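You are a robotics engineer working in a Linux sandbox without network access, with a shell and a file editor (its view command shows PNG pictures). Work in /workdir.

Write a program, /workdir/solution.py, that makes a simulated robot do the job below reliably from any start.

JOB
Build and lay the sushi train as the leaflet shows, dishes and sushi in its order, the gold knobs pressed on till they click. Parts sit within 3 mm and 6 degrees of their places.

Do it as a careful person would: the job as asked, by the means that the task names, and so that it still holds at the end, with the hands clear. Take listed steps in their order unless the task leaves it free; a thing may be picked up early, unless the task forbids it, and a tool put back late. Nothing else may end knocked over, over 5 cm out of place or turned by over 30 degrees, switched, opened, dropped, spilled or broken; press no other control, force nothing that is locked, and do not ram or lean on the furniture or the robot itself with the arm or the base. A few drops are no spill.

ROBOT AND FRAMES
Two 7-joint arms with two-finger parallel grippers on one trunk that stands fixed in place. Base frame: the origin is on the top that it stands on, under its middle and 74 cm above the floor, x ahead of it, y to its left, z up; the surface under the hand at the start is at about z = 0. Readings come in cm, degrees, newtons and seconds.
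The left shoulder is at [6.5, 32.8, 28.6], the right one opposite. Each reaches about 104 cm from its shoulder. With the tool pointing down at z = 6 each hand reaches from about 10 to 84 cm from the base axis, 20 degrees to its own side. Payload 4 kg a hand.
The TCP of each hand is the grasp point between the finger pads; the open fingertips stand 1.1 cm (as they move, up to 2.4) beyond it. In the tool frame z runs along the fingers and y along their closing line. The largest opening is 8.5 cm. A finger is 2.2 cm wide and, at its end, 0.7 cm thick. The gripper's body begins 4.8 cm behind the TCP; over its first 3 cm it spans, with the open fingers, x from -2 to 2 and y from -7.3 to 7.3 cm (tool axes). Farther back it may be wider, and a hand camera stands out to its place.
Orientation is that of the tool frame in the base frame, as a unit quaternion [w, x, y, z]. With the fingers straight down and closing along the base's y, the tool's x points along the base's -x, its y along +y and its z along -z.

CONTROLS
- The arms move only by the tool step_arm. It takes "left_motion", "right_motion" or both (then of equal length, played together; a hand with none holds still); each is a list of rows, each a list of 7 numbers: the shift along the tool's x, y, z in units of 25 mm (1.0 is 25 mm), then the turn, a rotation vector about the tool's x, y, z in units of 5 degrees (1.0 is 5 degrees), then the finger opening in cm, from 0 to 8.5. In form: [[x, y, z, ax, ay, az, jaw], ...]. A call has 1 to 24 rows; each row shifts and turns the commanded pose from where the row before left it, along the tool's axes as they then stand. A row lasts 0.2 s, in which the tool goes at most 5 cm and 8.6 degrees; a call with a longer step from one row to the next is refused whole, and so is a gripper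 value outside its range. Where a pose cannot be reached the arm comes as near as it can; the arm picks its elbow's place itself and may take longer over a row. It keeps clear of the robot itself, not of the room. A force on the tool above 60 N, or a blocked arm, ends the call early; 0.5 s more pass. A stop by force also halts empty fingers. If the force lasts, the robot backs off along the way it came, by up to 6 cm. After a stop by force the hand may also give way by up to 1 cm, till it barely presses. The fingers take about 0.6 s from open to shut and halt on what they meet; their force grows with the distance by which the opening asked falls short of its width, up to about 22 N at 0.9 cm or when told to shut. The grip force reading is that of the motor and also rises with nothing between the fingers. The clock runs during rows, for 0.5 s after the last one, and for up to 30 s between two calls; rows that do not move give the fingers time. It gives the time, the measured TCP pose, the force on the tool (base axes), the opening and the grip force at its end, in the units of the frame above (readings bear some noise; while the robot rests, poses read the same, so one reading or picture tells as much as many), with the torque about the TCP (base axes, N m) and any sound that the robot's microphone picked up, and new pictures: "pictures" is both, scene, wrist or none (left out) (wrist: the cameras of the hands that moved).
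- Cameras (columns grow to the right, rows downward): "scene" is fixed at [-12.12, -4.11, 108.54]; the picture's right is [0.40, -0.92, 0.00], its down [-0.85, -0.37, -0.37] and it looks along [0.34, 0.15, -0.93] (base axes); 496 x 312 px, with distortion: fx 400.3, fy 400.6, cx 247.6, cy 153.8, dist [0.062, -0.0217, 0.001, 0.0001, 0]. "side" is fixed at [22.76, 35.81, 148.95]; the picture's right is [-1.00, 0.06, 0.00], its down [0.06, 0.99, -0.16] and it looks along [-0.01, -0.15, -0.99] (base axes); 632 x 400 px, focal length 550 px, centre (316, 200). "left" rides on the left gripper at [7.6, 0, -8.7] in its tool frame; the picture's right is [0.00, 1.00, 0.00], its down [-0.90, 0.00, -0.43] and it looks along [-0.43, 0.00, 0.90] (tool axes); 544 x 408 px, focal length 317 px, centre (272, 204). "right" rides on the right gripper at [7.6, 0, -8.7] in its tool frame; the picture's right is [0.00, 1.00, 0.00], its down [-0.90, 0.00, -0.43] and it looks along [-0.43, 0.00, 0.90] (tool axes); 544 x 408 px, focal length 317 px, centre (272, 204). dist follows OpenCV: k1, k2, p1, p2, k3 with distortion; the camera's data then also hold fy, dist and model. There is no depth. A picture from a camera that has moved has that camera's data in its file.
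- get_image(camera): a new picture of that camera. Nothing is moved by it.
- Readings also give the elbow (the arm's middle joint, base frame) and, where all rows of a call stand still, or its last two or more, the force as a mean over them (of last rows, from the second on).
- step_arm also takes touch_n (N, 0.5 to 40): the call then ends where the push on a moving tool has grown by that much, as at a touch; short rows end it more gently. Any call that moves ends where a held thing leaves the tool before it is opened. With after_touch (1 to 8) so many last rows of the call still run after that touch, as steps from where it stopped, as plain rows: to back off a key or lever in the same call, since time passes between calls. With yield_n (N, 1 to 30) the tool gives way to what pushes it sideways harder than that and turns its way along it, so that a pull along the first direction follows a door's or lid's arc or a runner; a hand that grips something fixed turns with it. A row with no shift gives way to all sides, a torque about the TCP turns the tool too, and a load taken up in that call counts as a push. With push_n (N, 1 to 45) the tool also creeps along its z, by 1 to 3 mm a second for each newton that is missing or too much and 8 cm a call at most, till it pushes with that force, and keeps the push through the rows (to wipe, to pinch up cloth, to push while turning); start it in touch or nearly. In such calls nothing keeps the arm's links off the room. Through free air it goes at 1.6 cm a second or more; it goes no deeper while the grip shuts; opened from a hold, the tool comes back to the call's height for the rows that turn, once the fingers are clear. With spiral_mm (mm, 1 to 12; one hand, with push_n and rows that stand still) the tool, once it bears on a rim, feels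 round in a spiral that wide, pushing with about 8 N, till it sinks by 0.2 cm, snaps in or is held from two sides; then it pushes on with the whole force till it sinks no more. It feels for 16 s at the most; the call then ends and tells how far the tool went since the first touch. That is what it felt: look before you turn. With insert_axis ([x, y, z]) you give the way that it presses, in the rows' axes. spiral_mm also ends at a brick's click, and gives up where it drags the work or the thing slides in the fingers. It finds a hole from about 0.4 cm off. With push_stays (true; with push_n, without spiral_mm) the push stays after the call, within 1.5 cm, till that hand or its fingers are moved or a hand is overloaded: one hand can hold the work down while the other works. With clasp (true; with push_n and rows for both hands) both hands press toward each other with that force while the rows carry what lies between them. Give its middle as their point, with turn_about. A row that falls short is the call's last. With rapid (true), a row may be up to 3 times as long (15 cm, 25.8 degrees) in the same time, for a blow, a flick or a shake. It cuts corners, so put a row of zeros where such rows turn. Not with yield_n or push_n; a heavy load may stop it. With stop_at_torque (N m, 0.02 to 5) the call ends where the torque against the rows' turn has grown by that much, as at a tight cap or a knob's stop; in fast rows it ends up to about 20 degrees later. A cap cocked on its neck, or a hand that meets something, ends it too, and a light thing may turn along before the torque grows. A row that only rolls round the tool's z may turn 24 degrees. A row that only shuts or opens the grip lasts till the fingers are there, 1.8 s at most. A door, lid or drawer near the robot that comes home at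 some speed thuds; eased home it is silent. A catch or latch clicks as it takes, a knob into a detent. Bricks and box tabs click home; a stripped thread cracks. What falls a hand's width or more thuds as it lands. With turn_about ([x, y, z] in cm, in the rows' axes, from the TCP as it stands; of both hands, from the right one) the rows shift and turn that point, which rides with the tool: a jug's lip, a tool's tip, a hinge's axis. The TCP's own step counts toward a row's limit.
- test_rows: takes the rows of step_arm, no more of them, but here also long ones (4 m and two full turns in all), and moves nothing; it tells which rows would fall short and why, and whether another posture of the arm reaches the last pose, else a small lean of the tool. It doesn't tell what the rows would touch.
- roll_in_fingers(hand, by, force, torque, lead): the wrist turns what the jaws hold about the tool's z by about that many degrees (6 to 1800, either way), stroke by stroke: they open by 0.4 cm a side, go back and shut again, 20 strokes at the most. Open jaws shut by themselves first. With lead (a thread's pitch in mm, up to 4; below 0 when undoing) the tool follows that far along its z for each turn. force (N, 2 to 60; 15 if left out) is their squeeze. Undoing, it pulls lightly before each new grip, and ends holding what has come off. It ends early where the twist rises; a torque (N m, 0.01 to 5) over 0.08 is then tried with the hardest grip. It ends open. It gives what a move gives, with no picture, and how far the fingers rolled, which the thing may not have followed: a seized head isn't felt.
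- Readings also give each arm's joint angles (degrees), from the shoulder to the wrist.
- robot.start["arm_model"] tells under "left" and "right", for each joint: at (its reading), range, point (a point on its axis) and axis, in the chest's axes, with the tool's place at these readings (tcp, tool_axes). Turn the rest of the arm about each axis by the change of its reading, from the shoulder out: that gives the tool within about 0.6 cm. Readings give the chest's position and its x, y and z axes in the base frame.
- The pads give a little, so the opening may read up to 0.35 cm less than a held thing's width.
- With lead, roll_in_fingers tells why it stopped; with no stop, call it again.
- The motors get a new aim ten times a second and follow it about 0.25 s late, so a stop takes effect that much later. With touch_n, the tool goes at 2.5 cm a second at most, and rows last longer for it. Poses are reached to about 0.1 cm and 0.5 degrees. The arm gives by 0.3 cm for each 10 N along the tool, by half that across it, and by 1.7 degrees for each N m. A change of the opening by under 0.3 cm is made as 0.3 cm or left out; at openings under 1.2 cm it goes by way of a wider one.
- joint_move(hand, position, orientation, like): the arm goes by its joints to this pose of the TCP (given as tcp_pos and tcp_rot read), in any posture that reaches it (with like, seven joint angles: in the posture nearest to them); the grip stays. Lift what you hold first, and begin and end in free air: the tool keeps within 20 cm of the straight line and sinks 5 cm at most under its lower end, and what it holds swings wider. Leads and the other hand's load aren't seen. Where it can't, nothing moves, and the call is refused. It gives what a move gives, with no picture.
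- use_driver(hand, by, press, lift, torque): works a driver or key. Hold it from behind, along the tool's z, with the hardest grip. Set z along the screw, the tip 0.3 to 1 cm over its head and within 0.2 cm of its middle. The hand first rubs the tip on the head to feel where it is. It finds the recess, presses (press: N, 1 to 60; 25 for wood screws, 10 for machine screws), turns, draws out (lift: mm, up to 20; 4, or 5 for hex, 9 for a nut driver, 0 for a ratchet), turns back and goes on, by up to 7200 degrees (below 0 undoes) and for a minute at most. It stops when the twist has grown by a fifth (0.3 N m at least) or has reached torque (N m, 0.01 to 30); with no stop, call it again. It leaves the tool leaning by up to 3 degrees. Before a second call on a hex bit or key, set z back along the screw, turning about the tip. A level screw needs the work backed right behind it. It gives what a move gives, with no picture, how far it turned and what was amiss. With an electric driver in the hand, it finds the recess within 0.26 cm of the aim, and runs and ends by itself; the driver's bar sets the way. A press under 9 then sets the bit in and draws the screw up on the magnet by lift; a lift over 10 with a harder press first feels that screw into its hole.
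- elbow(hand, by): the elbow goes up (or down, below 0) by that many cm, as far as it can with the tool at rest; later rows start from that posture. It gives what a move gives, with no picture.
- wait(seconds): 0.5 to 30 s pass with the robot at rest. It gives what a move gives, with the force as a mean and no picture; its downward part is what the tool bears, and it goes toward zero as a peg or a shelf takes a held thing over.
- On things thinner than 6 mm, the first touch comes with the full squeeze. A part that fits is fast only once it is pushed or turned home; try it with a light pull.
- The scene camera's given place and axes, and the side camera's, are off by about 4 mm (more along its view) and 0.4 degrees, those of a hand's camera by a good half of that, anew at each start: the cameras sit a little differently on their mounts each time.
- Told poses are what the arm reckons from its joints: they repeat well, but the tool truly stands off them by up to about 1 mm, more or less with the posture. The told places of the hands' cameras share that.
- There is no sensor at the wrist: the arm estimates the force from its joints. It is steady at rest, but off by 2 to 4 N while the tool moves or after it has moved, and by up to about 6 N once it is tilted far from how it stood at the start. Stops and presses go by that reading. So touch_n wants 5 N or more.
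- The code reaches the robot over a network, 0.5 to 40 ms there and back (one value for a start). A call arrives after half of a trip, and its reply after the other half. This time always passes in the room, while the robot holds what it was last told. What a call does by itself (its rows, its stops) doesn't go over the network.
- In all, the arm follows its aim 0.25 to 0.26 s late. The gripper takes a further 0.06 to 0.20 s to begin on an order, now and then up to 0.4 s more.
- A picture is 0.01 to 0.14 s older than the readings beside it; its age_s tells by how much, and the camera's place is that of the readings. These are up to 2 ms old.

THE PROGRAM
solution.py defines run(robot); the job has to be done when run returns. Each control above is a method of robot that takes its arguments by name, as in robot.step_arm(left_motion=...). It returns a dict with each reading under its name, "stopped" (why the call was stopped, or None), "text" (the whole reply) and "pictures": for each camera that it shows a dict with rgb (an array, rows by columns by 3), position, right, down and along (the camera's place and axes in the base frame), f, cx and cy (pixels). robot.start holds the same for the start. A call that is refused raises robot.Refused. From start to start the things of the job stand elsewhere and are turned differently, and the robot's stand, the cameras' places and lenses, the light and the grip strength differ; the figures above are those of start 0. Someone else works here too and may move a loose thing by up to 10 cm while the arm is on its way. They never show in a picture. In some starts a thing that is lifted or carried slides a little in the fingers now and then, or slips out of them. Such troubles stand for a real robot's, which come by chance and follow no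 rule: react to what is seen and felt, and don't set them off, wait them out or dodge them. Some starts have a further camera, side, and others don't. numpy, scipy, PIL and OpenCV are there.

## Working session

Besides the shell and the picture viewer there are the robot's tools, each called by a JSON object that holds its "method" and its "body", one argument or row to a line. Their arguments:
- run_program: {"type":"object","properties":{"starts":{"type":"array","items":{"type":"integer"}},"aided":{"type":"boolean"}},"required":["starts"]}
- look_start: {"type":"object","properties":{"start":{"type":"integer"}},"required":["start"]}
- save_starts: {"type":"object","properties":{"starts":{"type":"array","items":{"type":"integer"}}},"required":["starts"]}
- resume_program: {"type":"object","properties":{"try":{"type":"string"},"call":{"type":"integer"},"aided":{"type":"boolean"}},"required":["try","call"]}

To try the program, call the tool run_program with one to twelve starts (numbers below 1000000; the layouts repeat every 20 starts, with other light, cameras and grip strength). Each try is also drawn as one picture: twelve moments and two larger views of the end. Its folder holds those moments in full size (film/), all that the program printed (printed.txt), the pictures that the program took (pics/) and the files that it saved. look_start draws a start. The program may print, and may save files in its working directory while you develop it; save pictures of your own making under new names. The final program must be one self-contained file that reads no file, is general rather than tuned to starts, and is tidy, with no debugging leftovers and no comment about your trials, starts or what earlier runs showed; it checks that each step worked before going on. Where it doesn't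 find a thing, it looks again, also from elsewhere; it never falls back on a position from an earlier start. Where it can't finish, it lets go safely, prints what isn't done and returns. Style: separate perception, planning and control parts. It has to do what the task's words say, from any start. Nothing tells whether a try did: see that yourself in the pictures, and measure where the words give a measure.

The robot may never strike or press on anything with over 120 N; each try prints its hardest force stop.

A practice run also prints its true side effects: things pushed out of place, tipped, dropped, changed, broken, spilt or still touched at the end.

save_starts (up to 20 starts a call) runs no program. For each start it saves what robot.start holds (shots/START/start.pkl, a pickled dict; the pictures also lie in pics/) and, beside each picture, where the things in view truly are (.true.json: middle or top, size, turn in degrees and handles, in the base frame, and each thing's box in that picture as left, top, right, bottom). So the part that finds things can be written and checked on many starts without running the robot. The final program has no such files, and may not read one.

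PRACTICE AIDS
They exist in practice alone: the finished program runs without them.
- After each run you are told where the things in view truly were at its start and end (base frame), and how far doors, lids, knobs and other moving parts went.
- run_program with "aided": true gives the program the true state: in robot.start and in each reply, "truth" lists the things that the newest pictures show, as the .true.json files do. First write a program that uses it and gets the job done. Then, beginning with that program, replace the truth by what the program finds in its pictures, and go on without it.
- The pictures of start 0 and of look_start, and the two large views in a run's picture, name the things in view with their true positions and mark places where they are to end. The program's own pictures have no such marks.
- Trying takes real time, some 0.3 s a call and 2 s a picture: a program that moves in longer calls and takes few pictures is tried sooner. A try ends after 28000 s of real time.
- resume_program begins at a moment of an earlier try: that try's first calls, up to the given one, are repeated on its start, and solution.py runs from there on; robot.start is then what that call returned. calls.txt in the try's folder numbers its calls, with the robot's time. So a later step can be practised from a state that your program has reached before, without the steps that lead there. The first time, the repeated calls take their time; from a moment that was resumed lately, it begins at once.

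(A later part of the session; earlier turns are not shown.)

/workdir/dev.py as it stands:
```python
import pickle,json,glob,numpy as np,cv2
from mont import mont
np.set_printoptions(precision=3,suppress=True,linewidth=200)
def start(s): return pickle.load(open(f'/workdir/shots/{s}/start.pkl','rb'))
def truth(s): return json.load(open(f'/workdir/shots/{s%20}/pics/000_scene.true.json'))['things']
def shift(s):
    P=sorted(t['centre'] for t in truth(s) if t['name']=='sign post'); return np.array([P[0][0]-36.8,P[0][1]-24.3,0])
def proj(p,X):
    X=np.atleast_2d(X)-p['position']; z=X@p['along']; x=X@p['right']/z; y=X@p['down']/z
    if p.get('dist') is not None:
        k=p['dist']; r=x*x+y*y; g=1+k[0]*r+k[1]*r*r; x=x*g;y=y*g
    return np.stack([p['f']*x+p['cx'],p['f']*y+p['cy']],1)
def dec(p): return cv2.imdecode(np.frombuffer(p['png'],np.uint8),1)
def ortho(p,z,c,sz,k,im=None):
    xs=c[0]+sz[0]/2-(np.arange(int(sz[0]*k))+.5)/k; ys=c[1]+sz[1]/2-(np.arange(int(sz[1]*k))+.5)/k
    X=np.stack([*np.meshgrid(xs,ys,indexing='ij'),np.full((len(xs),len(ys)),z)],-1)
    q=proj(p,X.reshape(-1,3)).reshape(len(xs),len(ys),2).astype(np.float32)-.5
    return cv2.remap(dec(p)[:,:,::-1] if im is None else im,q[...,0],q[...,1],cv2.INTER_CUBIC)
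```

```bash
cd /workdir && cat src/40_views.py src/45_paints.py src/55_eyes.py
```

```text
# ======================================================================================
# Perception: pictures, and outlines fitted to their edges
# ======================================================================================

Outline = namedtuple('Outline', 'points tangents normals mixes')
Outline.__doc__ = """Points on edges; along each normal this mix of a view's layers falls."""

BRIGHTER, BLUER, GREENER, PALER = np.diag([1, 1, -0.2, 0.2])
WHOLE = np.s_[0:9999, 0:9999]


def sample(image, pixels):
    """Values of an image at pixel coordinates (... x 2)."""
    flat = (pixels.reshape(-1, 2) - 0.5).astype(np.float32)
    grid = np.resize(flat, (len(flat) // 1024 + 1, 1024, 2))
    values = cv2.remap(image, grid, None, cv2.INTER_LINEAR, borderMode=cv2.BORDER_CONSTANT)
    return values.reshape(-1, *image.shape[2:])[:len(flat)].reshape(pixels.shape[:-1] + image.shape[2:])


def tones_of(image):
    """Each pixel's log brightness, and its log red and log blue over its green."""
    red, green, blue = np.moveaxis(np.log(image + np.float32(0.03)), -1, 0)
    return np.stack([(red + green + blue) / 3, red - green, blue - green], -1)


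def told_camera(picture):
    axes = np.stack([picture['right'], picture['down'], picture['along']], 1)
    return shift(*picture['position']) @ spin(Rotation.from_matrix(axes).as_rotvec(degrees=True))


class View:
    """A picture, the pose of its camera and the pieces of the robot that may be in the way."""

    def __init__(self, picture, camera, robot_solids=()):
        self.camera, self.robot_solids = camera, list(robot_solids)
        self.focal, self.centre = picture['f'], np.array([picture['cx'], picture['cy']])
        self.image = cv2.GaussianBlur(picture['rgb'].astype(np.float32) / 255, (0, 0), 0.7)
        self.size = np.array(self.image.shape[1::-1])
        self.layers = np.dstack([self.image.mean(-1), self.image[..., 2], tones_of(self.image)[..., 1:]])
        self.grid = self.rays(np.stack(np.meshgrid(*map(np.arange, self.size)), -1) + 0.5).astype(np.float32)

    def depth_of(self, points):
        return (points - origin(self.camera)) @ self.camera[:3, 2]

    def project(self, points):
        local = (points - origin(self.camera)) @ self.camera[:3, :3]
        return self.centre + self.focal * local[..., :2] / np.maximum(local[..., 2:], 0.5)

    def shows(self, point):
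        return (np.abs(self.project(point) - self.size / 2) < self.size / 2 - 10).all()

    def rays(self, pixels):
        slopes = (pixels - self.centre) / self.focal
        return np.concatenate([slopes, np.ones_like(slopes[..., :1])], -1) @ self.camera[:3, :3].T

    def on_level(self, pixels, height):
        """The points at a height that the pixels show."""
        rays = self.rays(pixels)
        return origin(self.camera) + rays * ((height - self.camera[2, 3]) / np.minimum(rays[..., 2], -0.02))[..., None]

    def window(self, points, within=WHOLE):
        """The rows and columns that hold the points, or None if they are out of sight."""
        pixels = self.project(points)
        low = np.maximum(pixels.min(0), [within[1].start, within[0].start]).astype(int)
        high = np.min([pixels.max(0) + 1, [within[1].stop, within[0].stop], self.size], axis=0).astype(int)
        if (low < high).all() and self.depth_of(points).max() > 0.5:
            return np.s_[low[1]:high[1], low[0]:high[0]]
        return None

    def depths(self, solids, within=WHOLE):
        """For each pixel, how far along the camera's axis the nearest of the solids is."""
        depths = np.full(self.image.shape[:2], np.inf, np.float32)
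        for solid in solids:
            window = self.window(solid_corners(solid), within)
            if window:
                depths[window] = np.minimum(depths[window], ray_entries(solid, origin(self.camera), self.grid[window]))
        return depths[within]

    def silhouettes(self, solids, margin=0):
        return grown(np.isfinite(self.depths(solids)), margin)

    def hidden(self, solids=()):
        return self.silhouettes(self.robot_solids + list(solids), 2)


def grown(mask, margin):
    return cv2.dilate(mask.astype(np.uint8), np.ones((2 * margin + 1,) * 2, np.uint8)) > 0


def joined(outlines):
    return Outline(*map(np.concatenate, zip(*outlines)))


def line_outline(start, end, count, normal, mix):
    points = np.linspace(start, end, count)
    return Outline(points, *(np.tile(row, (count, 1)) for row in (unit(points[-1] - points[0]), normal, mix)))


def ring_outline(radius, height, mix, centre=(0, 0), count=24):
    normals = circle(1, 0, count)
    return Outline(circle(radius, height, count, centre), np.cross(EZ, normals), normals, np.tile(mix, (count, 1)))


def find_edges(view, outline, pose, reach, hidden):
    """For each outline point in plain sight: its index, the pixel of its edge and the edge's normal."""
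    points = apply(pose, outline.points)
    pixels = view.project(points)
    along = unit(view.project(points + 0.01 * outline.tangents @ pose[:3, :3].T) - pixels)
    across = along[:, ::-1] * [1, -1]
    outward = view.project(points + 0.01 * outline.normals @ pose[:3, :3].T) - pixels
    across *= np.sign((outward * across).sum(1))[:, None]
    steps = np.arange(-reach - 0.5, reach + 0.6, 0.25)
    probes = pixels[:, None] + steps[:, None] * across[:, None]
    values = (sample(view.layers, probes) * outline.mixes[:, None]).sum(-1)
    falls = (values[:, :-2] - values[:, 2:]) * 2
    peak = falls[:, 1:-1].argmax(1) + 1
    before, top, after = (falls[np.arange(len(peak)), peak + k] for k in (-1, 0, 1))
    offsets = steps[peak + 1] + 0.125 * np.clip((before - after) / (before - 2 * top + after - 1e-9), -1, 1)
    plain = sample((~hidden).astype(np.float32), probes).min(1) > 0.99
    index = np.flatnonzero(plain & (top > 0.008) & (top >= before) & (top >= after))
    return index, (pixels + offsets[:, None] * across)[index], across[index]


def nudge(change):
    return shift(*np.moveaxis(change[..., :3], -1, 0)) @ spin(change[..., 3:])


def fit_outline(sights, pose, spread, reaches):
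    """The pose that lays outlines on the edges of views, and how many of their points then lie on an edge.

    sights: triples of a view, an outline and a mask of hidden pixels; spread: how far the pose may be
    off in its own three shifts and three turns; reaches: how many pixels each round searches.
    """
    change, spread = np.zeros(6), np.maximum(spread, 1e-4)
    for reach in reaches:
        edges = [find_edges(view, outline, pose @ nudge(change), reach, hidden) for view, outline, hidden in sights]
        for _ in range(3):
            trials = pose @ nudge(change + np.eye(7, 6, -1) * 1e-3)
            misses = np.hstack([((view.project(apply(trials, outline.points[index])) - pixels) * across).sum(-1)
                                for (view, outline, _), (index, pixels, across) in zip(sights, edges)])
            slopes = (misses[1:] - misses[0]) * 1e3
            weighted = slopes / (1 + (misses[0] / (reach / 4)) ** 2) / 0.4 ** 2
            change -= np.linalg.solve(weighted @ slopes.T + np.diag(spread ** -2.0),
                                      weighted @ misses[0] + change / spread ** 2)
    return pose @ nudge(change), int((np.abs(misses[0]) < 0.7).sum())


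def pad_outline(opening):
    """The edges of the dark pads as the hand's own camera sees them, in the tool frame."""
    tip, inner, x = fingertip(opening) + 0.04, opening / 2 + 0.01, PAD_HALF_WIDTH
    slope = np.arctan2(CAMERA_MOUNT[0, 3] - x, tip - CAMERA_MOUNT[2, 3])
    nose = np.array([x, 0, tip]) + PAD_CORNER * np.array([np.cos(slope) - 1, 0, np.sin(slope) - 1])
    lines = []
    for s in (-1, 1):
        y, back = s * inner, s * (inner + PAD_THICKNESS)
        lines += [(nose + [0, y + 0.2 * s, 0], nose + [0, y + 0.5 * s, 0], 4, EZ),
                  ((-0.6, y, tip), (0.6, y, tip), 7, -s * EY),
                  ((-x, y, tip - 0.6), (-x, y, tip - 3.3), 12, -s * EY),
                  ((x, back, tip - 0.4), (x, back, tip - 0.8), 3, s * EY),
                  ((x, y + 0.22 * s, tip - PAD_LENGTH), (x, y + 0.5 * s, tip - PAD_LENGTH), 4, EZ)]
    return joined(line_outline(*line, -BRIGHTER) for line in lines)


def calibrate_camera(pictures, opening):
    """A camera's pose on its hand, from how the pads appear in some of its pictures."""
    views, back = [View(picture, np.eye(4)) for picture in pictures], inverse(CAMERA_MOUNT)
    points, tangents, normals, mixes = pad_outline(opening)
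    outline = Outline(apply(back, points), tangents @ back[:3, :3].T, normals @ back[:3, :3].T, mixes)
    pose, count = fit_outline([(view, outline, view.hidden()) for view in views], np.eye(4),
                              np.array([0.2, 0.2, 0.3, 0.2, 0.2, 0.2]) / len(views) ** 0.5, (14, 10, 6, 4, 3, 2, 2))
    if count < 0.35 * len(points) * len(views):
        raise Setback('the fingers are not seen where they should be')
    return CAMERA_MOUNT @ inverse(pose)


@lru_cache(maxsize=None)
def belt_outline():
    """The edges of the white slats and of the sockets, in the base's frame."""
    slats = [(np.array([s * BELT_RADIUS, k - 7.5, BELT_TOP]), s * EX) for s in (-1, 1) for k in range(16)]
    slats += [(np.array([0, np.sign(way[1]) * BASE_HALF_LENGTH, BELT_TOP]) + BELT_RADIUS * way, way)
              for way in circle(1, 0, 32) if abs(way[1]) > 0.1]
    lines = []
    for middle, way in slats:
        if np.linalg.norm(middle[:2] - SEATS, axis=1).min() > 2.1:
            side = np.cross(EZ, way)
            for s in (-1, 1):
                flank, end = middle + 0.31 * s * side, middle + 1.6 * s * way
                lines += [line_outline(flank - 0.4 * way, flank + 1.1 * way, 4, s * side, BRIGHTER),
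                          line_outline(end - 0.12 * side, end + 0.12 * side, 2, s * way, BLUER)]
    return joined(lines + [ring_outline(0.54, SOCKET_TOP, -BRIGHTER, (0, y)) for y in (-POST_Y, POST_Y)])


def board_outline(eye):
    """The border between the green board and the table as seen from a point, both in the board's frame."""
    lines = []
    for normal in circle(1, 0, 4).round():
        along, half = np.cross(EZ, normal), np.r_[BOARD_HALF, 0]
        middle, reach = normal * half, along * (half - 0.5)
        middle[2] = BOARD_TOP if (eye - middle) @ normal < 0 else 0
        lines.append(line_outline(middle - reach, middle + reach, int(2 * np.abs(reach).sum()), normal, GREENER))
    return joined(lines)


def leaflet_outline():
    """The leaflet's lower edge and the lower ends of its sides, from the middle of that edge."""
    half, slope = LEAFLET_SIZE[1] / 2, turn('y', -LEAFLET_SLOPE)[:3, 0]
    return joined([line_outline(-half * EY, half * EY, 42, -EX, PALER)]
                  + [line_outline(s * half * EY, s * half * EY + 5 * slope, 12, s * EY, PALER) for s in (-1, 1)])


def contrast(view, outline, poses, gap):
    """For each pose, the sum of how clearly the picture falls across the outline, from a gap inside to one outside."""
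    plain = (~view.hidden()).astype(np.float32)
    inside, outside = (view.project(apply(poses, outline.points + s * gap * outline.normals)) for s in (-1, 1))
    falls = ((sample(view.layers, inside) - sample(view.layers, outside)) * outline.mixes).sum(-1)
    return (np.clip(falls / 0.06, -1, 1) * (sample(plain, inside) * sample(plain, outside) > 0.99)).sum(-1)


def spread_over(pose, xs, ys, headings):
    x, y, heading = np.array(list(product(xs, ys, headings))).T
    return pose @ shift(x, y) @ turn('z', heading)


def find_board(view):
    """The board's rough pose from an overview of the table, or None."""
    pose = shift(35, 0)
    for step, count in ((2.0, 12), (0.5, 4)):
        steps = step * np.arange(-count, count + 1)
        poses = spread_over(pose, steps[np.abs(steps) < 17], steps, 2 * steps[np.abs(steps) < 11])
        outline = board_outline(apply(inverse(pose), origin(view.camera)))
        scores = contrast(view, Outline(*(field[::2] for field in outline)), poses, 0.5 + step / 2)
        pose = poses[scores.argmax()]
    return pose if scores.max() > 25 else None


def fit_board(views, board):
    sights = [(view, board_outline(apply(inverse(board), origin(view.camera))), view.hidden(placed(board, BASE_SOLIDS[:1])))
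              for view in views]
    return fit_outline(sights, board, [1.5, 1.5, 0, 0, 0, 2], (16, 12, 8, 4, 3, 2))[0]


def fit_base(view, base, solids=()):
    """The belt base's pose as one view shows it, or None if too little of it is seen."""
    pose, count = fit_outline([(view, belt_outline(), view.hidden(solids))], base, [0.3, 0.3, 0, 0, 0, 1.0], (4, 3, 2, 2))
    return pose if count > 60 else None


def find_leaflet(views, board):
    """The pose of the middle of the leaflet's lower edge, which runs along the far side of the board."""
    poses = spread_over(board, np.arange(16, 24, 0.4), np.arange(-12, 12), np.arange(-8, 9))
    scores = sum(contrast(view, leaflet_outline(), poses, 0.4) for view in views)
    return poses[scores.argmax()] if scores.max() > 20 else board @ shift(BOARD_HALF[0] + 2.4)
# ======================================================================================
# Perception: colours
# ======================================================================================

# Each paint is a mix of Gaussians over tones (see tones_of) in shade, light and gloss: in hundredths, the
# mean and the lower triangle of the covariance's Cholesky factor, with the board balanced to BOARD_COLOUR.
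PAINTS = {
    'beetroot': ((-150, 102, 38, 47, -32, 22, -14, 16, 6), (-117, 116, 57, 16, -8, 15, -5, 11, 3),
                 (-76, 64, 24, 24, -17, 11, -9, 6, 3)),
    'black': ((-253, 5, -14, 47, -1, 14, -2, 3, 11), (-183, 18, -26, 43, -1, 8, 1, -15, 11),
              (-123, 6, -4, 54, -3, 3, 1, 0, 3)),
    'blue': ((-192, -41, 32, 45, 2, 23, -3, -13, 14), (-114, -29, 29, 56, 13, 10, -11, -6, 5),
             (-91, -47, 37, 27, 9, 10, -4, -3, 3)),
    'board': ((-183, -23, -29, 43, -1, 5, 5, -2, 5), (-95, -21, -19, 17, 0, 2, 1, 0, 2),
              (-95, -21, -19, 17, 0, 2, 1, 0, 2)),
    'cap': ((-90, 13, -29, 43, -5, 5, 10, -4, 5), (-29, 2, -14, 21, -3, 8, 2, -1, 3),
            (-10, 4, -10, 16, -1, 4, 1, -3, 3)),
    'card': ((-189, 35, -79, 33, -1, 7, 2, -6, 12), (-114, 24, -59, 34, -2, 4, 6, -5, 7),
             (-85, 22, -54, 26, -2, 3, 5, -3, 6)),
    'carrot': ((-138, 83, -135, 37, -11, 7, 7, -13, 23), (-82, 64, -102, 16, -3, 7, 15, -6, 16),
               (-64, 50, -58, 25, -8, 12, 9, -10, 11)),
    'cucumber': ((-175, -56, -132, 33, 8, 9, 13, 12, 13), (-127, -54, -123, 19, 2, 4, 5, 9, 8),
                 (-90, -38, -76, 21, 5, 6, 12, 11, 6)),
    'egg': ((-122, 24, -115, 55, -8, 5, 23, -6, 23), (-73, 19, -119, 27, -2, 3, 12, -3, 10),
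            (-41, 12, -76, 17, -2, 5, 11, -5, 15)),
    'fixture': ((-143, 26, -54, 58, -7, 7, 15, -13, 11), (-57, 19, -40, 18, -1, 3, 1, -1, 3),
                (-24, 6, -11, 27, -2, 4, 3, -3, 6)),
    'gold': ((-168, 18, -121, 28, 3, 11, 11, -24, 22), (-143, 35, -151, 22, 0, 5, 7, -5, 9),
             (-94, 24, -98, 51, -10, 6, 30, -13, 15)),
    'green': ((-197, -51, -85, 46, 11, 14, 8, 10, 15), (-114, -43, -74, 28, 0, 5, 4, 3, 5),
              (-72, -30, -47, 33, 11, 7, 18, 11, 4)),
    'ink': ((-296, 38, -34, 24, 8, 15, -12, -5, 11), (-238, 41, -65, 28, -2, 8, -2, -3, 15),
            (-205, 31, -62, 31, -4, 7, 8, -15, 12)),
    'nori': ((-312, -11, -18, 18, -1, 7, -2, 4, 6), (-284, -8, -34, 24, 0, 17, -4, -1, 10),
             (-233, -8, -46, 33, 4, 19, 6, -8, 13)),
    'red': ((-226, 148, -32, 36, 5, 32, -10, 2, 10), (-165, 132, -34, 36, -17, 39, 6, 9, 15),
            (-113, 110, -20, 42, -35, 17, 9, -4, 5)),
    'rice': ((-124, 10, -30, 28, 1, 9, 3, -4, 7), (-106, 6, -23, 40, 0, 5, 6, -1, 5),
             (-26, 5, -12, 23, -1, 3, 2, -1, 3)),
    'soy': ((-257, 17, -39, 41, 7, 16, -12, -4, 10), (-197, 5, -34, 43, 1, 21, 4, -3, 5),
            (-142, 28, -48, 53, -9, 6, 14, -5, 11)),
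    'table': ((-125, 27, -54, 48, -5, 4, 9, -3, 5), (-64, 20, -41, 24, -2, 3, 3, -2, 3),
              (-42, 16, -37, 17, -2, 4, 2, -2, 3)),
    'white': ((-102, 7, -22, 28, 1, 6, 4, -1, 5), (-29, 5, -13, 22, -1, 5, 2, -1, 3),
              (-12, 4, -9, 15, -1, 3, 2, -2, 3)),
    'wood': ((-131, 31, -81, 22, 0, 4, 6, -3, 6), (-95, 25, -62, 28, -2, 5, 7, -7, 5),
             (-55, 21, -50, 20, -1, 4, 3, -3, 4)),
}
BOARD_COLOUR = np.array([0.36, 0.45, 0.37])
TONE_AXES = (np.arange(-3.5, 0.45, 0.1), np.arange(-1.2, 2.6, 0.02), np.arange(-2.2, 1.0, 0.02))
SURE = 3.0


@lru_cache(maxsize=None)
def paint_table(paints):
    """The log density of any of these paints, for each cell of the grid of tones."""
    if ' ' in paints:
        return np.max([paint_table(paint) for paint in paints.split()], axis=0)
    density = 0.004
    for row in np.float32(PAINTS[paints]) / 100:
        light, red, blue = (np.float32(axis) - mean for axis, mean in zip(np.ix_(*TONE_AXES), row))
        light = light / row[3]
        red = (red - row[4] * light) / row[5]
        blue = (blue - row[6] * light - row[7] * red) / row[8]
        density = density + (1 + (light ** 2 + red ** 2 + blue ** 2) / 12) ** -7.5 / (45 * row[3] * row[5] * row[8])
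    return np.log(density).ravel()


def white_balance(views, board):
    """Gains that bring the lit board, in views of one camera, to its known colour."""
    seen = [view.image[view.silhouettes([box(raised(board, BOARD_TOP), *(BOARD_HALF - 1), 0.01)])
                       & ~view.hidden(placed(board, BASE_SOLIDS[:1]))][::7] for view in views]
    seen = np.concatenate(seen)
    if len(seen) < 500:
        raise Setback('too little of the board is seen to judge colours')
    tones = tones_of(seen)
    return BOARD_COLOUR / np.percentile(seen[np.abs(tones[:, 1] - np.median(tones[:, 1])) < 0.12], 70, axis=0)


class Sight:
    """A view read in terms of paints, with what the empty work place would show in it."""

    def __init__(self, view, gains, scene):
        self.view = view
        tones = np.moveaxis(tones_of(view.image * np.float32(gains)), -1, 0)
        steps = [np.rint((tone - axis[0]) / (axis[1] - axis[0])).astype(int) for tone, axis in zip(tones, TONE_AXES)]
        self.cells = np.ravel_multi_index(steps, [len(axis) for axis in TONE_AXES], 'clip')
        board, fixtures = view.depths(placed(scene.board, [BOARD])), view.depths(scene.fixtures())
        room, robot = view.depths(scene.room()), view.depths(view.robot_solids)
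        room[room > view.depths([TABLE]) + 1.5] = np.inf
        self.depths = np.min([board, fixtures, room + 1.5, robot], axis=0)
        board, fixtures = np.isfinite(board), np.isfinite(fixtures) | view.silhouettes(placed(scene.board, [LABEL]))
        self.background = paint_table(' '.join(PAINTS))[self.cells] - 4.5
        for zone, paints, margin, rarity in (
                (~board, 'table', 2, 0), (board, 'board', 2, 0), (fixtures, 'fixture wood white ink', 2, 0),
                (np.isfinite(room), 'white card ink', 4, 0), (np.isfinite(robot), 'black white ink', 2, 0),
                (view.silhouettes(placed(scene.base, BASE_SOLIDS[:1])), 'nori', 45, 0.7)):
            self.explain(self.background, self.cells, grown(zone, margin), paints, rarity)

    @staticmethod
    def explain(background, cells, zone, paints, rarity=0.0):
        background[zone] = np.maximum(background[zone], paint_table(paints)[cells[zone]] - rarity)

    def evidence(self, paints, others=(), window=WHOLE):
        """Maps of how much each pixel speaks for each paint, and the depth of what may hide a part."""
        cells, background, depths = self.cells[window], self.background[window].copy(), self.depths[window]
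        for part in others:
            if self.view.window(apply(part.pose, part.hull), window):
                covered = self.view.depths(part.solids(), window)
                self.explain(background, cells, grown(np.isfinite(covered), 2), part.paints)
                depths = np.minimum(depths, covered)
        return [np.clip(paint_table(paint)[cells] - background, -SURE, SURE) for paint in paints], depths
# ======================================================================================
# Perception: keeping the scene up to date
# ======================================================================================

Shot = namedtuple('Shot', 'hand picture tool solids')
Shot.__doc__ = """A picture of a hand's camera, with the tool's pose and the pieces of the robot that it may show."""

CLEAR, GONE = 0.38, -0.45


class Eyes:
    """Turns pictures into knowledge of the scene. It keeps the sights taken since anything last moved."""

    def __init__(self, arms, scene):
        self.arms, self.scene = arms, scene
        self.mounts, self.gains, self.sights = {}, {}, []

    def overview(self):
        """Find the board roughly with whichever of the fixed cameras shows it."""
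        solids = TRUNK + MOUNTS + [solid for hand in HANDS for solid in arm_solids(hand, self.arms.joints(hand))]
        for name in ('scene', 'side'):
            picture = self.arms.reply['pictures'].get(name)
            board = None if picture is None else find_board(View(picture, told_camera(picture), solids))
            if board is not None:
                self.scene.board = self.scene.base = board
                self.scene.leaflet = board @ shift(BOARD_HALF[0] + 1.5)
                return True
        return False

    def shot(self, hand):
        picture = self.arms.reply['pictures'][hand]
        tool = moved_to(told_camera(picture) @ inverse(CAMERA_MOUNT), origin(self.arms.tool(hand)))
        solids = (placed(tool, finger_solids(self.arms.width(hand))) + TRUNK + MOUNTS
                  + arm_solids(hand, self.arms.joints(hand))[:1]
                  + arm_solids(other(hand), self.arms.joints(other(hand))))
        return Shot(hand, picture, tool, solids)

    def view(self, shot):
        return View(shot.picture, shot.tool @ self.mounts[shot.hand], shot.solids)

    def learn_site(self, shots):
        """Calibrate both cameras and find board, leaflet, base and parts, from shots taken with open jaws."""
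        scene = self.scene
        for hand in HANDS:
            pictures = [shot.picture for shot in shots if shot.hand == hand]
            self.mounts[hand] = calibrate_camera(pictures, self.arms.width(hand))
        views = [self.view(shot) for shot in shots]
        scene.board = scene.base = fit_board(views, scene.board)
        scene.leaflet = find_leaflet(views, scene.board)
        bases = [base for base in (fit_base(view, scene.base) for view in views) if base is not None]
        if not bases:
            raise Setback('the belt base is not seen')
        scene.base = min(bases, key=lambda base: distance(base, np.mean(bases, 0)))
        for hand in HANDS:
            self.gains[hand] = white_balance([v for v, shot in zip(views, shots) if shot.hand == hand], scene.board)
        self.sights = [Sight(view, self.gains[shot.hand], scene) for view, shot in zip(views, shots)]
        self.find(FOUND)

    def note(self, shot, held=()):
        """Take in a new shot; loose parts that it does not show where they were are looked for afresh.

        held: the solids of a part in the hand.
        """
        view = self.view(shot._replace(solids=shot.solids + list(held)))
        sight = Sight(view, self.gains[shot.hand], self.scene)
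        self.sights = self.sights[-12:] + [sight]
        for part in self.scene.others():
            if not part.done and view.shows(origin(part.pose)) and self.is_gone(part, sight):
                part.pose, self.sights = None, [sight]
        return sight

    def is_gone(self, part, sight):
        judge = Judge(part, [sight], self.scene, origin(part.pose))
        match = judge.match(part.pose)
        return match.area > 300 and match.quality < GONE and judge.tracked(part.pose).quality < GONE

    def forget(self):
        """Drop the sights, as something has been moved."""
        self.sights = []

    def missing(self):
        return [part for part in self.scene.parts if part.pose is None]

    def find(self, least):
        find_parts(self.missing(), self.sights, self.scene, least)

    def inspect(self, part, sights):
        """Work out how a part lies, from close sights of it."""
        match = inspect_part(part, sights, self.scene)
        part.pose = levelled(part.kind, match.pose)
        if match.quality < FOUND / 2:
            part.pose, self.sights = None, self.sights[-1:]
            raise Setback(f'the {part.name} is not where it was seen')

    def track(self, part, pose, sights):
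        """The exact pose of a part that lies about as given, or None if it is not there."""
        match = Judge(part, sights, self.scene, origin(pose)).tracked(pose)
        return match.pose if match.quality > FOUND / 2 else None

    def fit_base(self, sight):
        """Bring the base's pose into line with what a hand sees from where it is."""
        solids = [solid for part in self.scene.others() for solid in part.solids()]
        base = fit_base(sight.view, self.scene.base, solids)
        if base is not None:
            self.scene.base = base

    def hold(self, grasp, shot):
        """How a part lies in the fingers: between the pads it can only slide and swing."""
        sight = Sight(self.view(shot), self.gains[shot.hand], self.scene)
        pose = shot.tool @ grasp.hold
        judge = Judge(grasp.part, [sight], self.scene, origin(pose))
        before = judge.match(pose)
        after = judge.refine(pose, judge.spread(0.3, 6) * [1, 0, 1, 0, 1, 0], grasp.part.fine, 8,
                             axes=shot.tool, stiffness=0.01)
        return inverse(shot.tool) @ after.pose, before, after
```

```bash
cd /workdir && cat src/50_finding.py; cat x/log.py lg.py
```

```text
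# ======================================================================================
# Perception: finding the parts
# ======================================================================================

Match = namedtuple('Match', 'pose quality merit area')
Match.__doc__ = """quality: near 1 where all that is seen of a part looks like it, below 0 where it is not there;
merit: the evidence summed over its pixels, less a share for an unlikely pose; area: the number of those pixels."""

FOUND = 0.2
RANDOM = np.random.default_rng(0)
FLAT, LEANING = np.array([1, 1, 0, 0, 0, 1.0]), np.array([1, 1, 0, 1, 1, 1.0])


def merit(match):
    return match.merit


class Judge:
    """Scores poses of one part, near a given place, against what some sights show."""

    def __init__(self, part, sights, scene, centre, slack=2.0):
        self.part, self.scene, self.windows = part, scene, []
        space = solid_corners(box(shift(*centre), *[part.radius + slack] * 2, min(part.radius, 5.5) + 1))
        for sight in sights:
            window = sight.view.window(space)
            if window and sight.view.depth_of(centre) < 45:
                maps, depths = sight.evidence(part.surfaces, scene.others(part), window)
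                maps = np.pad([cv2.GaussianBlur(values, (0, 0), 1.0) for values in maps], ((0, 0), (1, 1), (1, 1)))
                corner = np.array([window[1].start, window[0].start])
                self.windows.append((sight.view, corner - 1, maps, np.pad(depths + 0.15, 1)))

    def scores(self, poses, skin):
        scores, areas = np.zeros((2, len(poses)))
        for view, corner, maps, depths in self.windows:
            to_camera = inverse(view.camera) @ poses
            facing = np.float32(origin(inverse(to_camera))) @ skin.facets.T - (skin.facets * skin.points).sum(1)
            front = facing.max(0) > 0
            to_camera = np.float32(to_camera[:, :3])
            x, y, z = np.moveaxis(to_camera[..., :3] @ skin.points[front].T + to_camera[..., 3:], 1, 0)
            scale = np.float32(view.focal) / np.maximum(z, 1)
            columns, rows = (np.clip(across * scale + np.float32(middle), 0, size - 1).astype(np.int32)
                             for across, middle, size in zip((x, y), view.centre - corner, depths.shape[::-1]))
            cells = rows * depths.shape[1] + columns
            pixels = np.maximum(facing[:, front], 0) * scale ** 3 * (z < depths.take(cells))
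            scores += (pixels * maps.take(cells + skin.surfaces[front] * depths.size)).sum(1) / view.focal
            areas += pixels.sum(1) / view.focal
        points = apply(poses, self.part.hull[::2])
        sunken = (self.scene.level(points, 0.25 if skin is self.part.fine else 0.55) > points[..., 2] + 0.3).mean(1)
        return scores / SURE - 2 * sunken * areas, areas

    def match(self, pose):
        (score,), (area,) = self.scores(pose[None], self.part.fine)
        tilt, steepest = tilt_of(pose), 85 if self.part.kind.name == 'dish' else 110
        oddness = 0.03 * (tilt > 1) + 0.05 * (tilt > steepest)
        if not self.rests_flat(pose):
            oddness += 0.15 if self.slant(pose) < min(17, 33 / self.part.radius) else 0.03
        elif self.scene.level(origin(pose), -0.3) < apply(pose, self.part.hull)[:, 2].min() - 1:
            oddness += 0.15
        return Match(pose, score / (area + 120), score - oddness * area, area)

    def slant(self, pose):
        """By how much the pose(s) differ from a way to rest on something level."""
        rests = spin(self.part.kind.rests)
        if self.part.kind.period:
            return np.degrees(np.arccos(np.minimum(np.abs(pose[..., 2, :3] @ rests[:, 2, :3].T).max(-1), 1)))
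        return np.abs(tilt_of(pose)[..., None] - tilt_of(rests)).min(-1)

    def rests_flat(self, pose):
        return self.slant(pose) < 0.01

    def settled(self, poses):
        """The poses let down onto what lies beneath them."""
        points = apply(poses, self.part.hull)
        return raised(poses, (self.scene.level(points, 0.1) - points[..., 2]).max(-1))

    def refine(self, pose, spread, skin, rounds=7, settle=False, axes=shift(), stiffness=0.0):
        """The best match near a pose, by the cross-entropy method.

        spread: how far to search in shifts along, and turns about, the axes; stiffness: the share of the
        best possible score that a change by the whole spread costs.
        """
        spread, axes = np.array(spread, float), moved_to(axes, 0)

        def posed(changes):
            changes = changes * spread
            turned = axes @ spin(changes[:, 3:]) @ axes.T @ moved_to(pose, 0)
            poses = moved_to(turned, origin(pose) + apply(axes, changes[:, :3]))
            return self.settled(poses) if settle else poses

        mean, covariance = np.zeros(6), np.eye(6)
        for _ in range(rounds):
            noise = RANDOM.normal(size=(12 + 4 * np.count_nonzero(spread), 6)) @ np.linalg.cholesky(covariance).T
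            changes = (mean + np.vstack([noise, -noise])) * (spread != 0)
            scores, areas = self.scores(posed(changes), skin)
            costs = stiffness * areas.max() * (changes ** 2).sum(1) - scores
            best = changes[np.argsort(costs)[:len(changes) // 5]]
            covariance = 0.3 * covariance + 0.7 * (best - mean).T @ (best - mean) / len(best) + 1e-6 * np.eye(6)
            mean = best.mean(0)
        return self.match(posed(mean[None])[0])

    def spread(self, reach, angle):
        return np.array([reach] * 3 + [angle * min(1, 3 / self.part.radius)] * 3)

    def grown_from(self, poses, tries=2):
        """The matches that grow from the best of these resting poses; beside an edge the part may also lean."""
        scores = self.scores(poses, self.part.rough)[0]
        starts = [np.where(group, scores, -np.inf).argmax() for group in (tilt_of(poses) < 1, self.rests_flat(poses))]
        for _ in range(tries):
            starts.append(scores.argmax())
            differences = np.abs(poses - poses[starts[-1]])
            scores[(differences[:, :3, 2].max(1) < 0.7) & (differences[:, :3, 3].max(1) < 1.2)] = -np.inf
        matches = [self.refine(poses[k], self.spread(0.4, 15) * FLAT, self.part.rough, 5) for k in set(starts)]
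        match = max(matches, key=merit)
        if self.scene.near_step(self.part, match.pose) and match.quality > -0.3:
            matches.append(self.leaning(match.pose))
        return matches

    def leaning(self, pose):
        """The best match near a pose if the part may be tilted; a dish can come to rest at any tilt."""
        turns = moved_to(pose, 0)[None]
        if self.part.kind.name == 'dish':
            tilt, heading = np.array(list(product(range(0, 81, 16), range(0, 360, 30)))).T
            turns = turn('z', heading) @ turn('y', tilt)
        elif self.part.radius > 3:
            slopes = np.outer((-7, 0, 7), np.cross(EZ, pose[:3, 0 if self.part.kind is SIGN else 2]))
            turns = spin(slopes) @ turns
        places = origin(pose) + np.vstack([np.zeros(3), circle(0.6, 0, 6)])
        poses = self.settled(np.concatenate([moved_to(turns, place) for place in places]))
        scores, matches = self.scores(poses, self.part.rough)[0], []
        for _ in range(3):
            start = poses[scores.argmax()]
            matches.append(self.refine(start, self.spread(0.3, 12) * LEANING, self.part.rough, settle=True))
            scores -= 1e6 * (poses[:, :3, 2] @ start[:3, 2] > 0.85) * np.exp(-distance(poses, start) / 4)
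        return max(matches, key=merit)

    def polished(self, pose):
        """The exact match near a pose that is about right."""
        if self.rests_flat(pose):
            return self.refine(pose, self.spread(0.12, 5) * FLAT, self.part.fine, 6)
        return self.refine(pose, self.spread(0.1, 4), self.part.fine, 8, stiffness=0.002)

    def tracked(self, pose):
        """The exact match of a part whose tilt is known."""
        free = [1, 1, not self.rests_flat(pose), 0, 0, self.part.kind.period > 0 or tilt_of(pose) > 1]
        return self.refine(pose, self.spread(0.14, 4) * free, self.part.fine, 7, stiffness=0.001)


def levelled(kind, pose):
    """The same pose of a part, but with a round one turned about its axis so that its y is level."""
    if kind.period:
        return pose
    tilt = tilt_of(pose)
    axis = -pose[:3, 2] if kind.flips and tilt > 135 else pose[:3, 2]
    heading = heading_of(axis) if tilt % 180 > 1e-3 else 0.0
    return moved_to(turn('z', heading) @ turn('y', np.degrees(np.arccos(np.clip(axis[2], -1, 1)))), origin(pose))


def resting_poses(part, scene, view, pixel, mark):
    """The ways in which a part may rest, so that a point of it shows at a pixel; a long one may slope over an edge."""
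    headings = np.arange(0, 360, 20 if part.radius < 3 else 4)
    found = []
    for rest, slope in product(part.kind.rests, (0,) if part.radius < 3 else (0, -8, 8)):
        turns = turn('z', headings if part.kind.period or np.linalg.norm(rest) % 180 else headings[:1])
        turns = turns @ turn('y', slope) @ spin(rest)
        offsets, drop = apply(turns, mark), apply(turns[0], part.hull)[:, 2].min()
        for level in (0.0, BOARD_TOP, DECK_TOP, BELT_TOP):
            poses = moved_to(turns, view.on_level(pixel, level - drop + offsets[:, 2]) - offsets)
            if slope:
                low, high = scene.level(apply(poses, np.outer((1, -1), spin(rest)[0, :3]) * slope * part.radius / 9)).T
                found.append(poses[(low == level) & (high > level)])
            else:
                borne = (scene.level(origin(poses)[:, None] + circle(0.7, 0, 8)) == level).any(1)
                found.append(poses[borne & (scene.level(origin(poses), 0.6) <= level)])
    return np.concatenate(found)


def sightings(part, sights, scene, count=5):
    """Sets of resting poses, one for each spot of the sights where one of the part's marks may be seen."""
    found = []
    for mark, paint, size in part.kind.marks:
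        spots, kept = [], []
        for sight in sights:
            (values,), _ = sight.evidence([paint], scene.others(part))
            width = int(size * sight.view.focal / (sight.view.camera[2, 3] - 2)) | 1
            values = cv2.GaussianBlur(cv2.blur(values, (width, width)), (0, 0), 1 + width / 6)
            rows, columns = np.nonzero((values == cv2.dilate(values, np.ones((width + 8,) * 2))) & (values > 0.1 * SURE))
            spots += [(value, sight.view, pixel) for pixel, value in zip(np.c_[columns, rows] + 0.5, values[rows, columns])]
        for _, view, pixel in sorted(spots, key=lambda spot: -spot[0]):
            place = view.on_level(pixel, 2.5)
            if (len(kept) < count and (np.abs(apply(inverse(scene.board), place)[:2]) < SEARCH_HALF).all()
                    and all(np.linalg.norm(place - earlier) > 1.5 for earlier in kept)):
                kept.append(place)
                found.append(resting_poses(part, scene, view, pixel, mark))
    return [poses for poses in found if len(poses)]


def overlap(part, pose, other, other_pose):
    return clearance(placed(pose, part.kind.solids), apply(other_pose, other.rough.points), 0.0, 2.0) < 1.0


def find_part(part, sights, scene):
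    """The best match for a part anywhere in the sights, or None; posts are looked for in their holders first."""
    for x, y in HOLDERS if part.kind is POST else ():
        pose = scene.board @ shift(x, y, BOARD_TOP + POST.height / 2)
        if all(distance(pose, other.pose) > 1 for other in scene.others(part)):
            match = Judge(part, sights, scene, origin(pose)).refine(pose, FLAT * 0.15, part.rough, 4)
            if match.quality > FOUND:
                return match
    matches = []
    for poses in sightings(part, sights, scene):
        places = origin(poses)
        centre = (places.min(0) + places.max(0)) / 2
        judge = Judge(part, sights, scene, centre, 1.5 + np.abs(places - centre).max())
        matches.append(max(judge.grown_from(poses), key=merit))
    rivals = [[other for other in matches if overlap(part, match.pose, part, other.pose)] for match in matches]
    return max((max(group, key=merit) for group in rivals), key=lambda match: match.quality, default=None)


def find_parts(parts, sights, scene, least=FOUND):
    """Give poses to the parts that the sights show; of rivals for a spot, the one that explains most wins."""
    matches = {part: find_part(part, sights, scene) for part in parts}
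    while True:
        seen = [part for part, match in matches.items() if match and match.quality > least]
        if not seen:
            return
        clearest = max(seen, key=lambda part: matches[part].quality)
        chosen = max((part for part in seen if overlap(clearest, matches[clearest].pose, part, matches[part].pose)),
                     key=lambda part: matches[part].merit)
        chosen.pose, chosen.inspected = levelled(chosen.kind, matches.pop(chosen).pose), False
        for part, match in matches.items():
            if match and overlap(chosen, chosen.pose, part, match.pose):
                matches[part] = find_part(part, sights, scene)


def inspect_part(part, sights, scene):
    """The exact match of a part at about the place where it is believed to be, however it may lie there."""
    judge, view = Judge(part, sights, scene, origin(part.pose), 3.0), sights[-1].view
    groups = [resting_poses(part, scene, view, view.project(origin(part.pose)), np.zeros(3))]
    groups += sightings(part, sights, scene, 3) if part.radius > 3 else []
    groups = [poses[distance(poses, part.pose) < 3] for poses in groups]
    matches = sorted((match for poses in groups if len(poses) for match in judge.grown_from(poses, 3)), key=merit)
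    return max(map(judge.polished, [part.pose] + [match.pose for match in matches[-4:]]), key=merit)
import pickle, sys, time
np.set_printoptions(precision=2, suppress=True, linewidth=200)
LOG, W = [], []
def ev(*a):
    with open('events.txt', 'a') as f:
        print(f"{W[0].arms.reply['clock']:6.1f}", *a, file=f)
_print = print
def print(*a, **k):
    _print(*a, **k)
    if 'file' not in k and W: ev('##', *a)
def wrapm(cls, name, after=None, before=None):
    f = getattr(cls, name)
    def g(s, *a, **k):
        if before: before(s, *a, **k)
        r = f(s, *a, **k)
        if after: after(s, r, *a, **k)
        return r
    setattr(cls, name, g)
def stack():
    f = sys._getframe(); n = []
    while f: n.append(f.f_code.co_name); f = f.f_back
    return [x for x in n if x in vars(Worker) and x not in ('shoot', 'look')]
def log_shot(e, shot, hand):
    w = W[0]; r = w.arms.reply; p = dict(shot.picture); p['png'] = cv2.imencode('.png', p.pop('rgb'))[1].tobytes(); g = w.grasp
    p.update(tag=stack(), hand=hand, tool=shot.tool, solids=[tuple(s) for s in shot.solids], width=r[hand + '_grip_width'], truth=r.get('truth'), clock=r['clock'],
             board=w.scene.board, base=w.scene.base, leaflet=w.scene.leaflet, poses=[(q.name, q.pose, q.done) for q in w.scene.parts],
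             held=g and (g.part.name, g.hand, g.hold), mounts=dict(e.mounts), gains=dict(e.gains), step=CUR[0])
    with open('log.pkl', 'ab') as f: pickle.dump(p, f)
    LOG.append(0)
CUR = [None]
wrapm(Worker, '__init__', lambda s, r, *a: W.append(s))
wrapm(Eyes, 'shot', log_shot)
def B(p): return None if p is None else (origin(p) - origin(W[0].scene.board) * [1, 1, 0]).round(2)
wrapm(Eyes, 'learn_site', lambda s, r, *a: ev('site', origin(s.scene.board), round(heading_of(s.scene.base[:3, 0]), 2), [(p.name, None if p.pose is None else round(tilt_of(p.pose))) for p in s.scene.parts if p.pose is None or tilt_of(p.pose) > 1]))
wrapm(Eyes, 'inspect', lambda s, r, p, *a: ev('inspect', p.name, B(p.pose), round(tilt_of(p.pose)), f'#{len(LOG)-1}'))
wrapm(Worker, 'search', before=lambda s, *a: ev('search', [p.name for p in s.eyes.missing()], f'#{len(LOG)}'))
wrapm(Worker, 'pick', before=lambda s, g, *a: ev('pick', g.part.name, g.hand, B(g.part.pose), 'tilt', round(tilt_of(g.part.pose)), 'lean', round(180 - tilt_of(g.hover.tool)), 'open', round(g.opening - g.width, 1), f'#{len(LOG)}'),
      after=lambda s, r, g, *a: ev('   got', s.arms.width(g.hand), s.arms.reply[g.hand + '_gripper_force']))
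def log_hold(s, r, g, shot):
    ev('   hold', (origin(r[0]) - origin(g.hold))[[0, 2]], round(np.degrees(Rotation.from_matrix(r[0][:3, :3] @ g.hold[:3, :3].T).as_rotvec())[1], 1), f'q {r[1].quality:.2f} {r[2].quality:.2f} a{r[2].area:.0f} #{len(LOG)-1}')
wrapm(Eyes, 'hold', log_hold)
wrapm(Arms, 'lower', lambda s, r, h, *a, **k: ev('   lower', round(r, 2), 'F', s.reply[h + '_contact_force'], 'stop' if s.reply['stopped'] else '', s.sounds.strip()))
def log_place(s, r, step, *a):
    m, goal = r[1:]; ev('   placed', (origin(m.pose) - origin(goal))[:2], round(wrap(heading_of(m.pose[:3, 0]) - heading_of(goal[:3, 0]), 180), 1), f'q{m.quality:.2f} a{m.area:.0f} #{len(LOG)-1}', r[0], f'cpu{time.process_time():.0f}')
wrapm(Worker, 'check_place', log_place)
def log_call(s, r, control, **k):
    if (r and 'as much as was asked' not in r) or s.reply.get('heard'): ev('   !', control, r, s.reply.pop('heard', None))
wrapm(Arms, 'call', log_call)
def extra_shot(s, *a, **k):
    if s.grasp and EXTRA: s.shoot(s.grasp.hand)
EXTRA = True
wrapm(Worker, 'close_on', extra_shot)
wrapm(Worker, 'pick', extra_shot)
_carry_out = carry_out
def carry_out(worker, step):
    CUR[0] = step.part.name; _carry_out(worker, step)
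"""Reading the logs of whole tries."""
from dev import *
import solution as S, sys, time
def read(run):
    L=[]
    with open(f'/workdir/runs/{run}/log.pkl','rb') as f:
        while True:
            try: L.append(pickle.load(f))
            except EOFError: break
    for p in L: p['mounts']=L[-1]['mounts']; p['gains']=L[-1]['gains']
    return L
def shot(p): return S.Shot(p['hand'],dict(p,rgb=dec(p)),p['tool'],[S.Solid(*s) for s in p['solids']])
def view(p): s=shot(p); return S.View(s.picture,s.tool@p['mounts'][s.hand],s.solids)
_ST=None
def scene(p,L=None):
    global _ST
    _ST=_ST or S.leaflet_steps(); sc=S.Scene(); sc.board,sc.base,sc.leaflet=p['board'],p['base'],p['leaflet']; sc.parts=[s.part for s in _ST]; sc.steps={s.part.name:s for s in _ST}
    for q,(n,pose,done) in zip(sc.parts,p['poses']): q.pose,q.done=pose,done
    return sc
def bgr(v,g=.7): return (255*v.image[...,::-1]**g).astype(np.uint8).copy()
def outline(im,v,part,pose,k=1,org=(0,0),col=(255,0,255)):
    for lo,up,_ in part.kind.lofts:
        if len(lo)==2 or np.ptp(up,axis=0).max()>.1: cv2.polylines(im,[np.int32(((v.project(S.apply(pose,up))-org)*k-.5)*8)],True,col,1,cv2.LINE_AA,3)
def crop(v,part,pose,half=64,k=1.25,text='',more=()):
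    c=v.project(S.origin(pose)).astype(int); im=cv2.getRectSubPix(bgr(v),(2*half,2*half),(c[0]-.5,c[1]-.5)); im=cv2.resize(im,None,fx=k,fy=k,interpolation=cv2.INTER_CUBIC)
    o=im.copy(); outline(o,v,part,pose,k,c-half)
    for P in more: outline(o,v,part,P,k,c-half,(0,255,0))
    im=cv2.addWeighted(im,.6,o,.4,0); cv2.putText(im,text,(0,10),0,.38,(255,255,255)); return im
if __name__=='__main__':
    L=read(sys.argv[1]); I=[]
    for k in map(int,sys.argv[2:]):
        p=L[k]; v=view(p); sc=scene(p); im=bgr(v)
        o=im.copy()
        for q in sc.others(): outline(o,v,q,q.pose)
        if p['held']: outline(o,v,sc.steps[p['held'][0]].part,p['tool']@p['held'][2],col=(0,255,0)) if p['held'][1]==p['hand'] else 0
        im=cv2.addWeighted(im,.55,o,.45,0); cv2.putText(im,f"{k} {p['tag'][:1]} {p['step']}",(0,12),0,.5,(255,255,255)); I.append(im)
    mont(I,min(len(I),2 if len(I)<5 else 3),1 if len(I)<5 else .8)
```

```bash
cd /workdir && cat t27.py dev.py ed.py; cat t24.py; ls runs | tr '\n' ' '; du -sh runs; df -h /workdir | tail -1
```

```text
"""error budget for dishes and sushi, in tool axes (x, y)"""
from lg import *
from t21 import true_of
from t24 import finals
import glob
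R=[]
for d in sorted(glob.glob(f'runs/{sys.argv[1]}*')):
    run=d[5:]; L=read(run); n=int(run.split('start')[1]); B=np.array([33.8,-4,0])+shift(n); fin,_=finals(run)
    for k,p in enumerate(L[:-2]):
        if p['tag'][:2]==['carry','fit'] and ('dish' in p['step'] or 'sushi' in p['step']) and L[k+1]['tag'][0]=='check_place' and p['step'] in fin:
            sc=scene(p); s=sc.steps[p['step']]; A=p['tool'][:3,:2]; pose=p['tool']@p['held'][2]; t=true_of(p,p['step'],S.origin(pose))
            if t is None: continue
            hold=(t['centre']-S.origin(pose))@A
            b1=(S.origin(L[k+1]['base']@s.place)-(B+S.origin(s.place)))@A; b2=(S.origin(L[k+2]['base']@s.place)-(B+S.origin(s.place)))@A
            f=fin[p['step']][:3]@A; R.append(np.r_[hold,b1,b2,f,hold+b1])
            if np.linalg.norm(f)>.19: print(run[4:],k,p['hand'][0],p['step'],'hold',hold.round(2),'base',b1.round(2),b2.round(2),'final',f.round(2))
R=np.array(R); print(len(R),'hold base base2 final pred'); print(R.mean(0).round(2)); print(R.std(0).round(2)); print('resid',(R[:,6:8]-R[:,8:]).std(0).round(2),(R[:,6:8]-R[:,8:]).mean(0).round(2))
import pickle,json,glob,numpy as np,cv2
from mont import mont
np.set_printoptions(precision=3,suppress=True,linewidth=200)
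def start(s): return pickle.load(open(f'/workdir/shots/{s}/start.pkl','rb'))
def truth(s): return json.load(open(f'/workdir/shots/{s%20}/pics/000_scene.true.json'))['things']
def shift(s):
    P=sorted(t['centre'] for t in truth(s) if t['name']=='sign post'); return np.array([P[0][0]-36.8,P[0][1]-24.3,0])
def proj(p,X):
    X=np.atleast_2d(X)-p['position']; z=X@p['along']; x=X@p['right']/z; y=X@p['down']/z
    if p.get('dist') is not None:
        k=p['dist']; r=x*x+y*y; g=1+k[0]*r+k[1]*r*r; x=x*g;y=y*g
    return np.stack([p['f']*x+p['cx'],p['f']*y+p['cy']],1)
def dec(p): return cv2.imdecode(np.frombuffer(p['png'],np.uint8),1)
def ortho(p,z,c,sz,k,im=None):
    xs=c[0]+sz[0]/2-(np.arange(int(sz[0]*k))+.5)/k; ys=c[1]+sz[1]/2-(np.arange(int(sz[1]*k))+.5)/k
    X=np.stack([*np.meshgrid(xs,ys,indexing='ij'),np.full((len(xs),len(ys)),z)],-1)
    q=proj(p,X.reshape(-1,3)).reshape(len(xs),len(ys),2).astype(np.float32)-.5
    return cv2.remap(dec(p)[:,:,::-1] if im is None else im,q[...,0],q[...,1],cv2.INTER_CUBIC)
def sub(f,a,b,n=1):
    import glob
    f=glob.glob(f'/workdir/src/{f}*')[0] if f[0].isdigit() else f
    s=open(f).read(); assert a in s,(f,a); open(f,'w').write(s.replace(a,b,n))
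"""final true errors per run, from the truths seen in the log after each part was placed"""
from lg import *
from t21 import tname
import glob,re
def finals(run):
    L=read(run); n=int(run.split('start')[1]); B=np.array([33.8,-4,0])+shift(n); steps=S.leaflet_steps(); out={}
    for s in steps:
        goal=B+S.origin(s.place)
        for p in L[::-1]:
            T=[t for t in p['truth'] or [] if tname(s.part.name) in t['name'] and np.linalg.norm(t['centre']-goal)<1.5]
            if T: out[s.part.name]=np.r_[T[0]['centre']-goal,S.wrap(T[0]['yaw']-90,180) if s.part.kind.period else 0,T[0]['tilt']]; break
    return out,L[-1]['base'][:3,3]-B
if __name__=='__main__':
  import collections; D=collections.defaultdict(list)
  for d in sorted(glob.glob(f'runs/{sys.argv[1]}*')):
    o,b=finals(d[5:])
    for k,v in o.items(): D[k].append(v)
    if len(sys.argv)>2: print(d[5:],b[:2].round(2),*[f"{k[:3]}{v[:2].round(2)}" for k,v in o.items() if 'sushi' in k])
  for k,v in D.items():
    v=np.array(v); print(f'{k:15}',len(v),v.mean(0).round(2),v.std(0).round(2),'max',np.linalg.norm(v[:,:3],axis=1).max().round(2),np.abs(v[:,3:]).max(0))
002_start0 003_start0 004_start0 004_start13 004_start3 006_start1 007_start1 008_start1 009_start1 010_start1 011_start0 011_start15 011_start6 011_start7 012_start22 012_start23 012_start24 012_start27 012_start30 012_start31 012_start32 012_start33 012_start34 012_start36 012_start37 012_start38 013_start23 013_start24 013_start5 014_start20 014_start21 014_start22 014_start24 014_start26 014_start27 014_start29 014_start31 014_start32 014_start37 014_start38 014_start39 015_start20 015_start27 015_start38 015_start7 016_start20 017_start27 018_start27 019_start27 020_start27 021_start27 022_start27 023_start27 024_start27 025_start27 026_start27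 027_start27 028_start27 1.5G	runs
/dev/vda        252G  3.2G   78G   4% /
```

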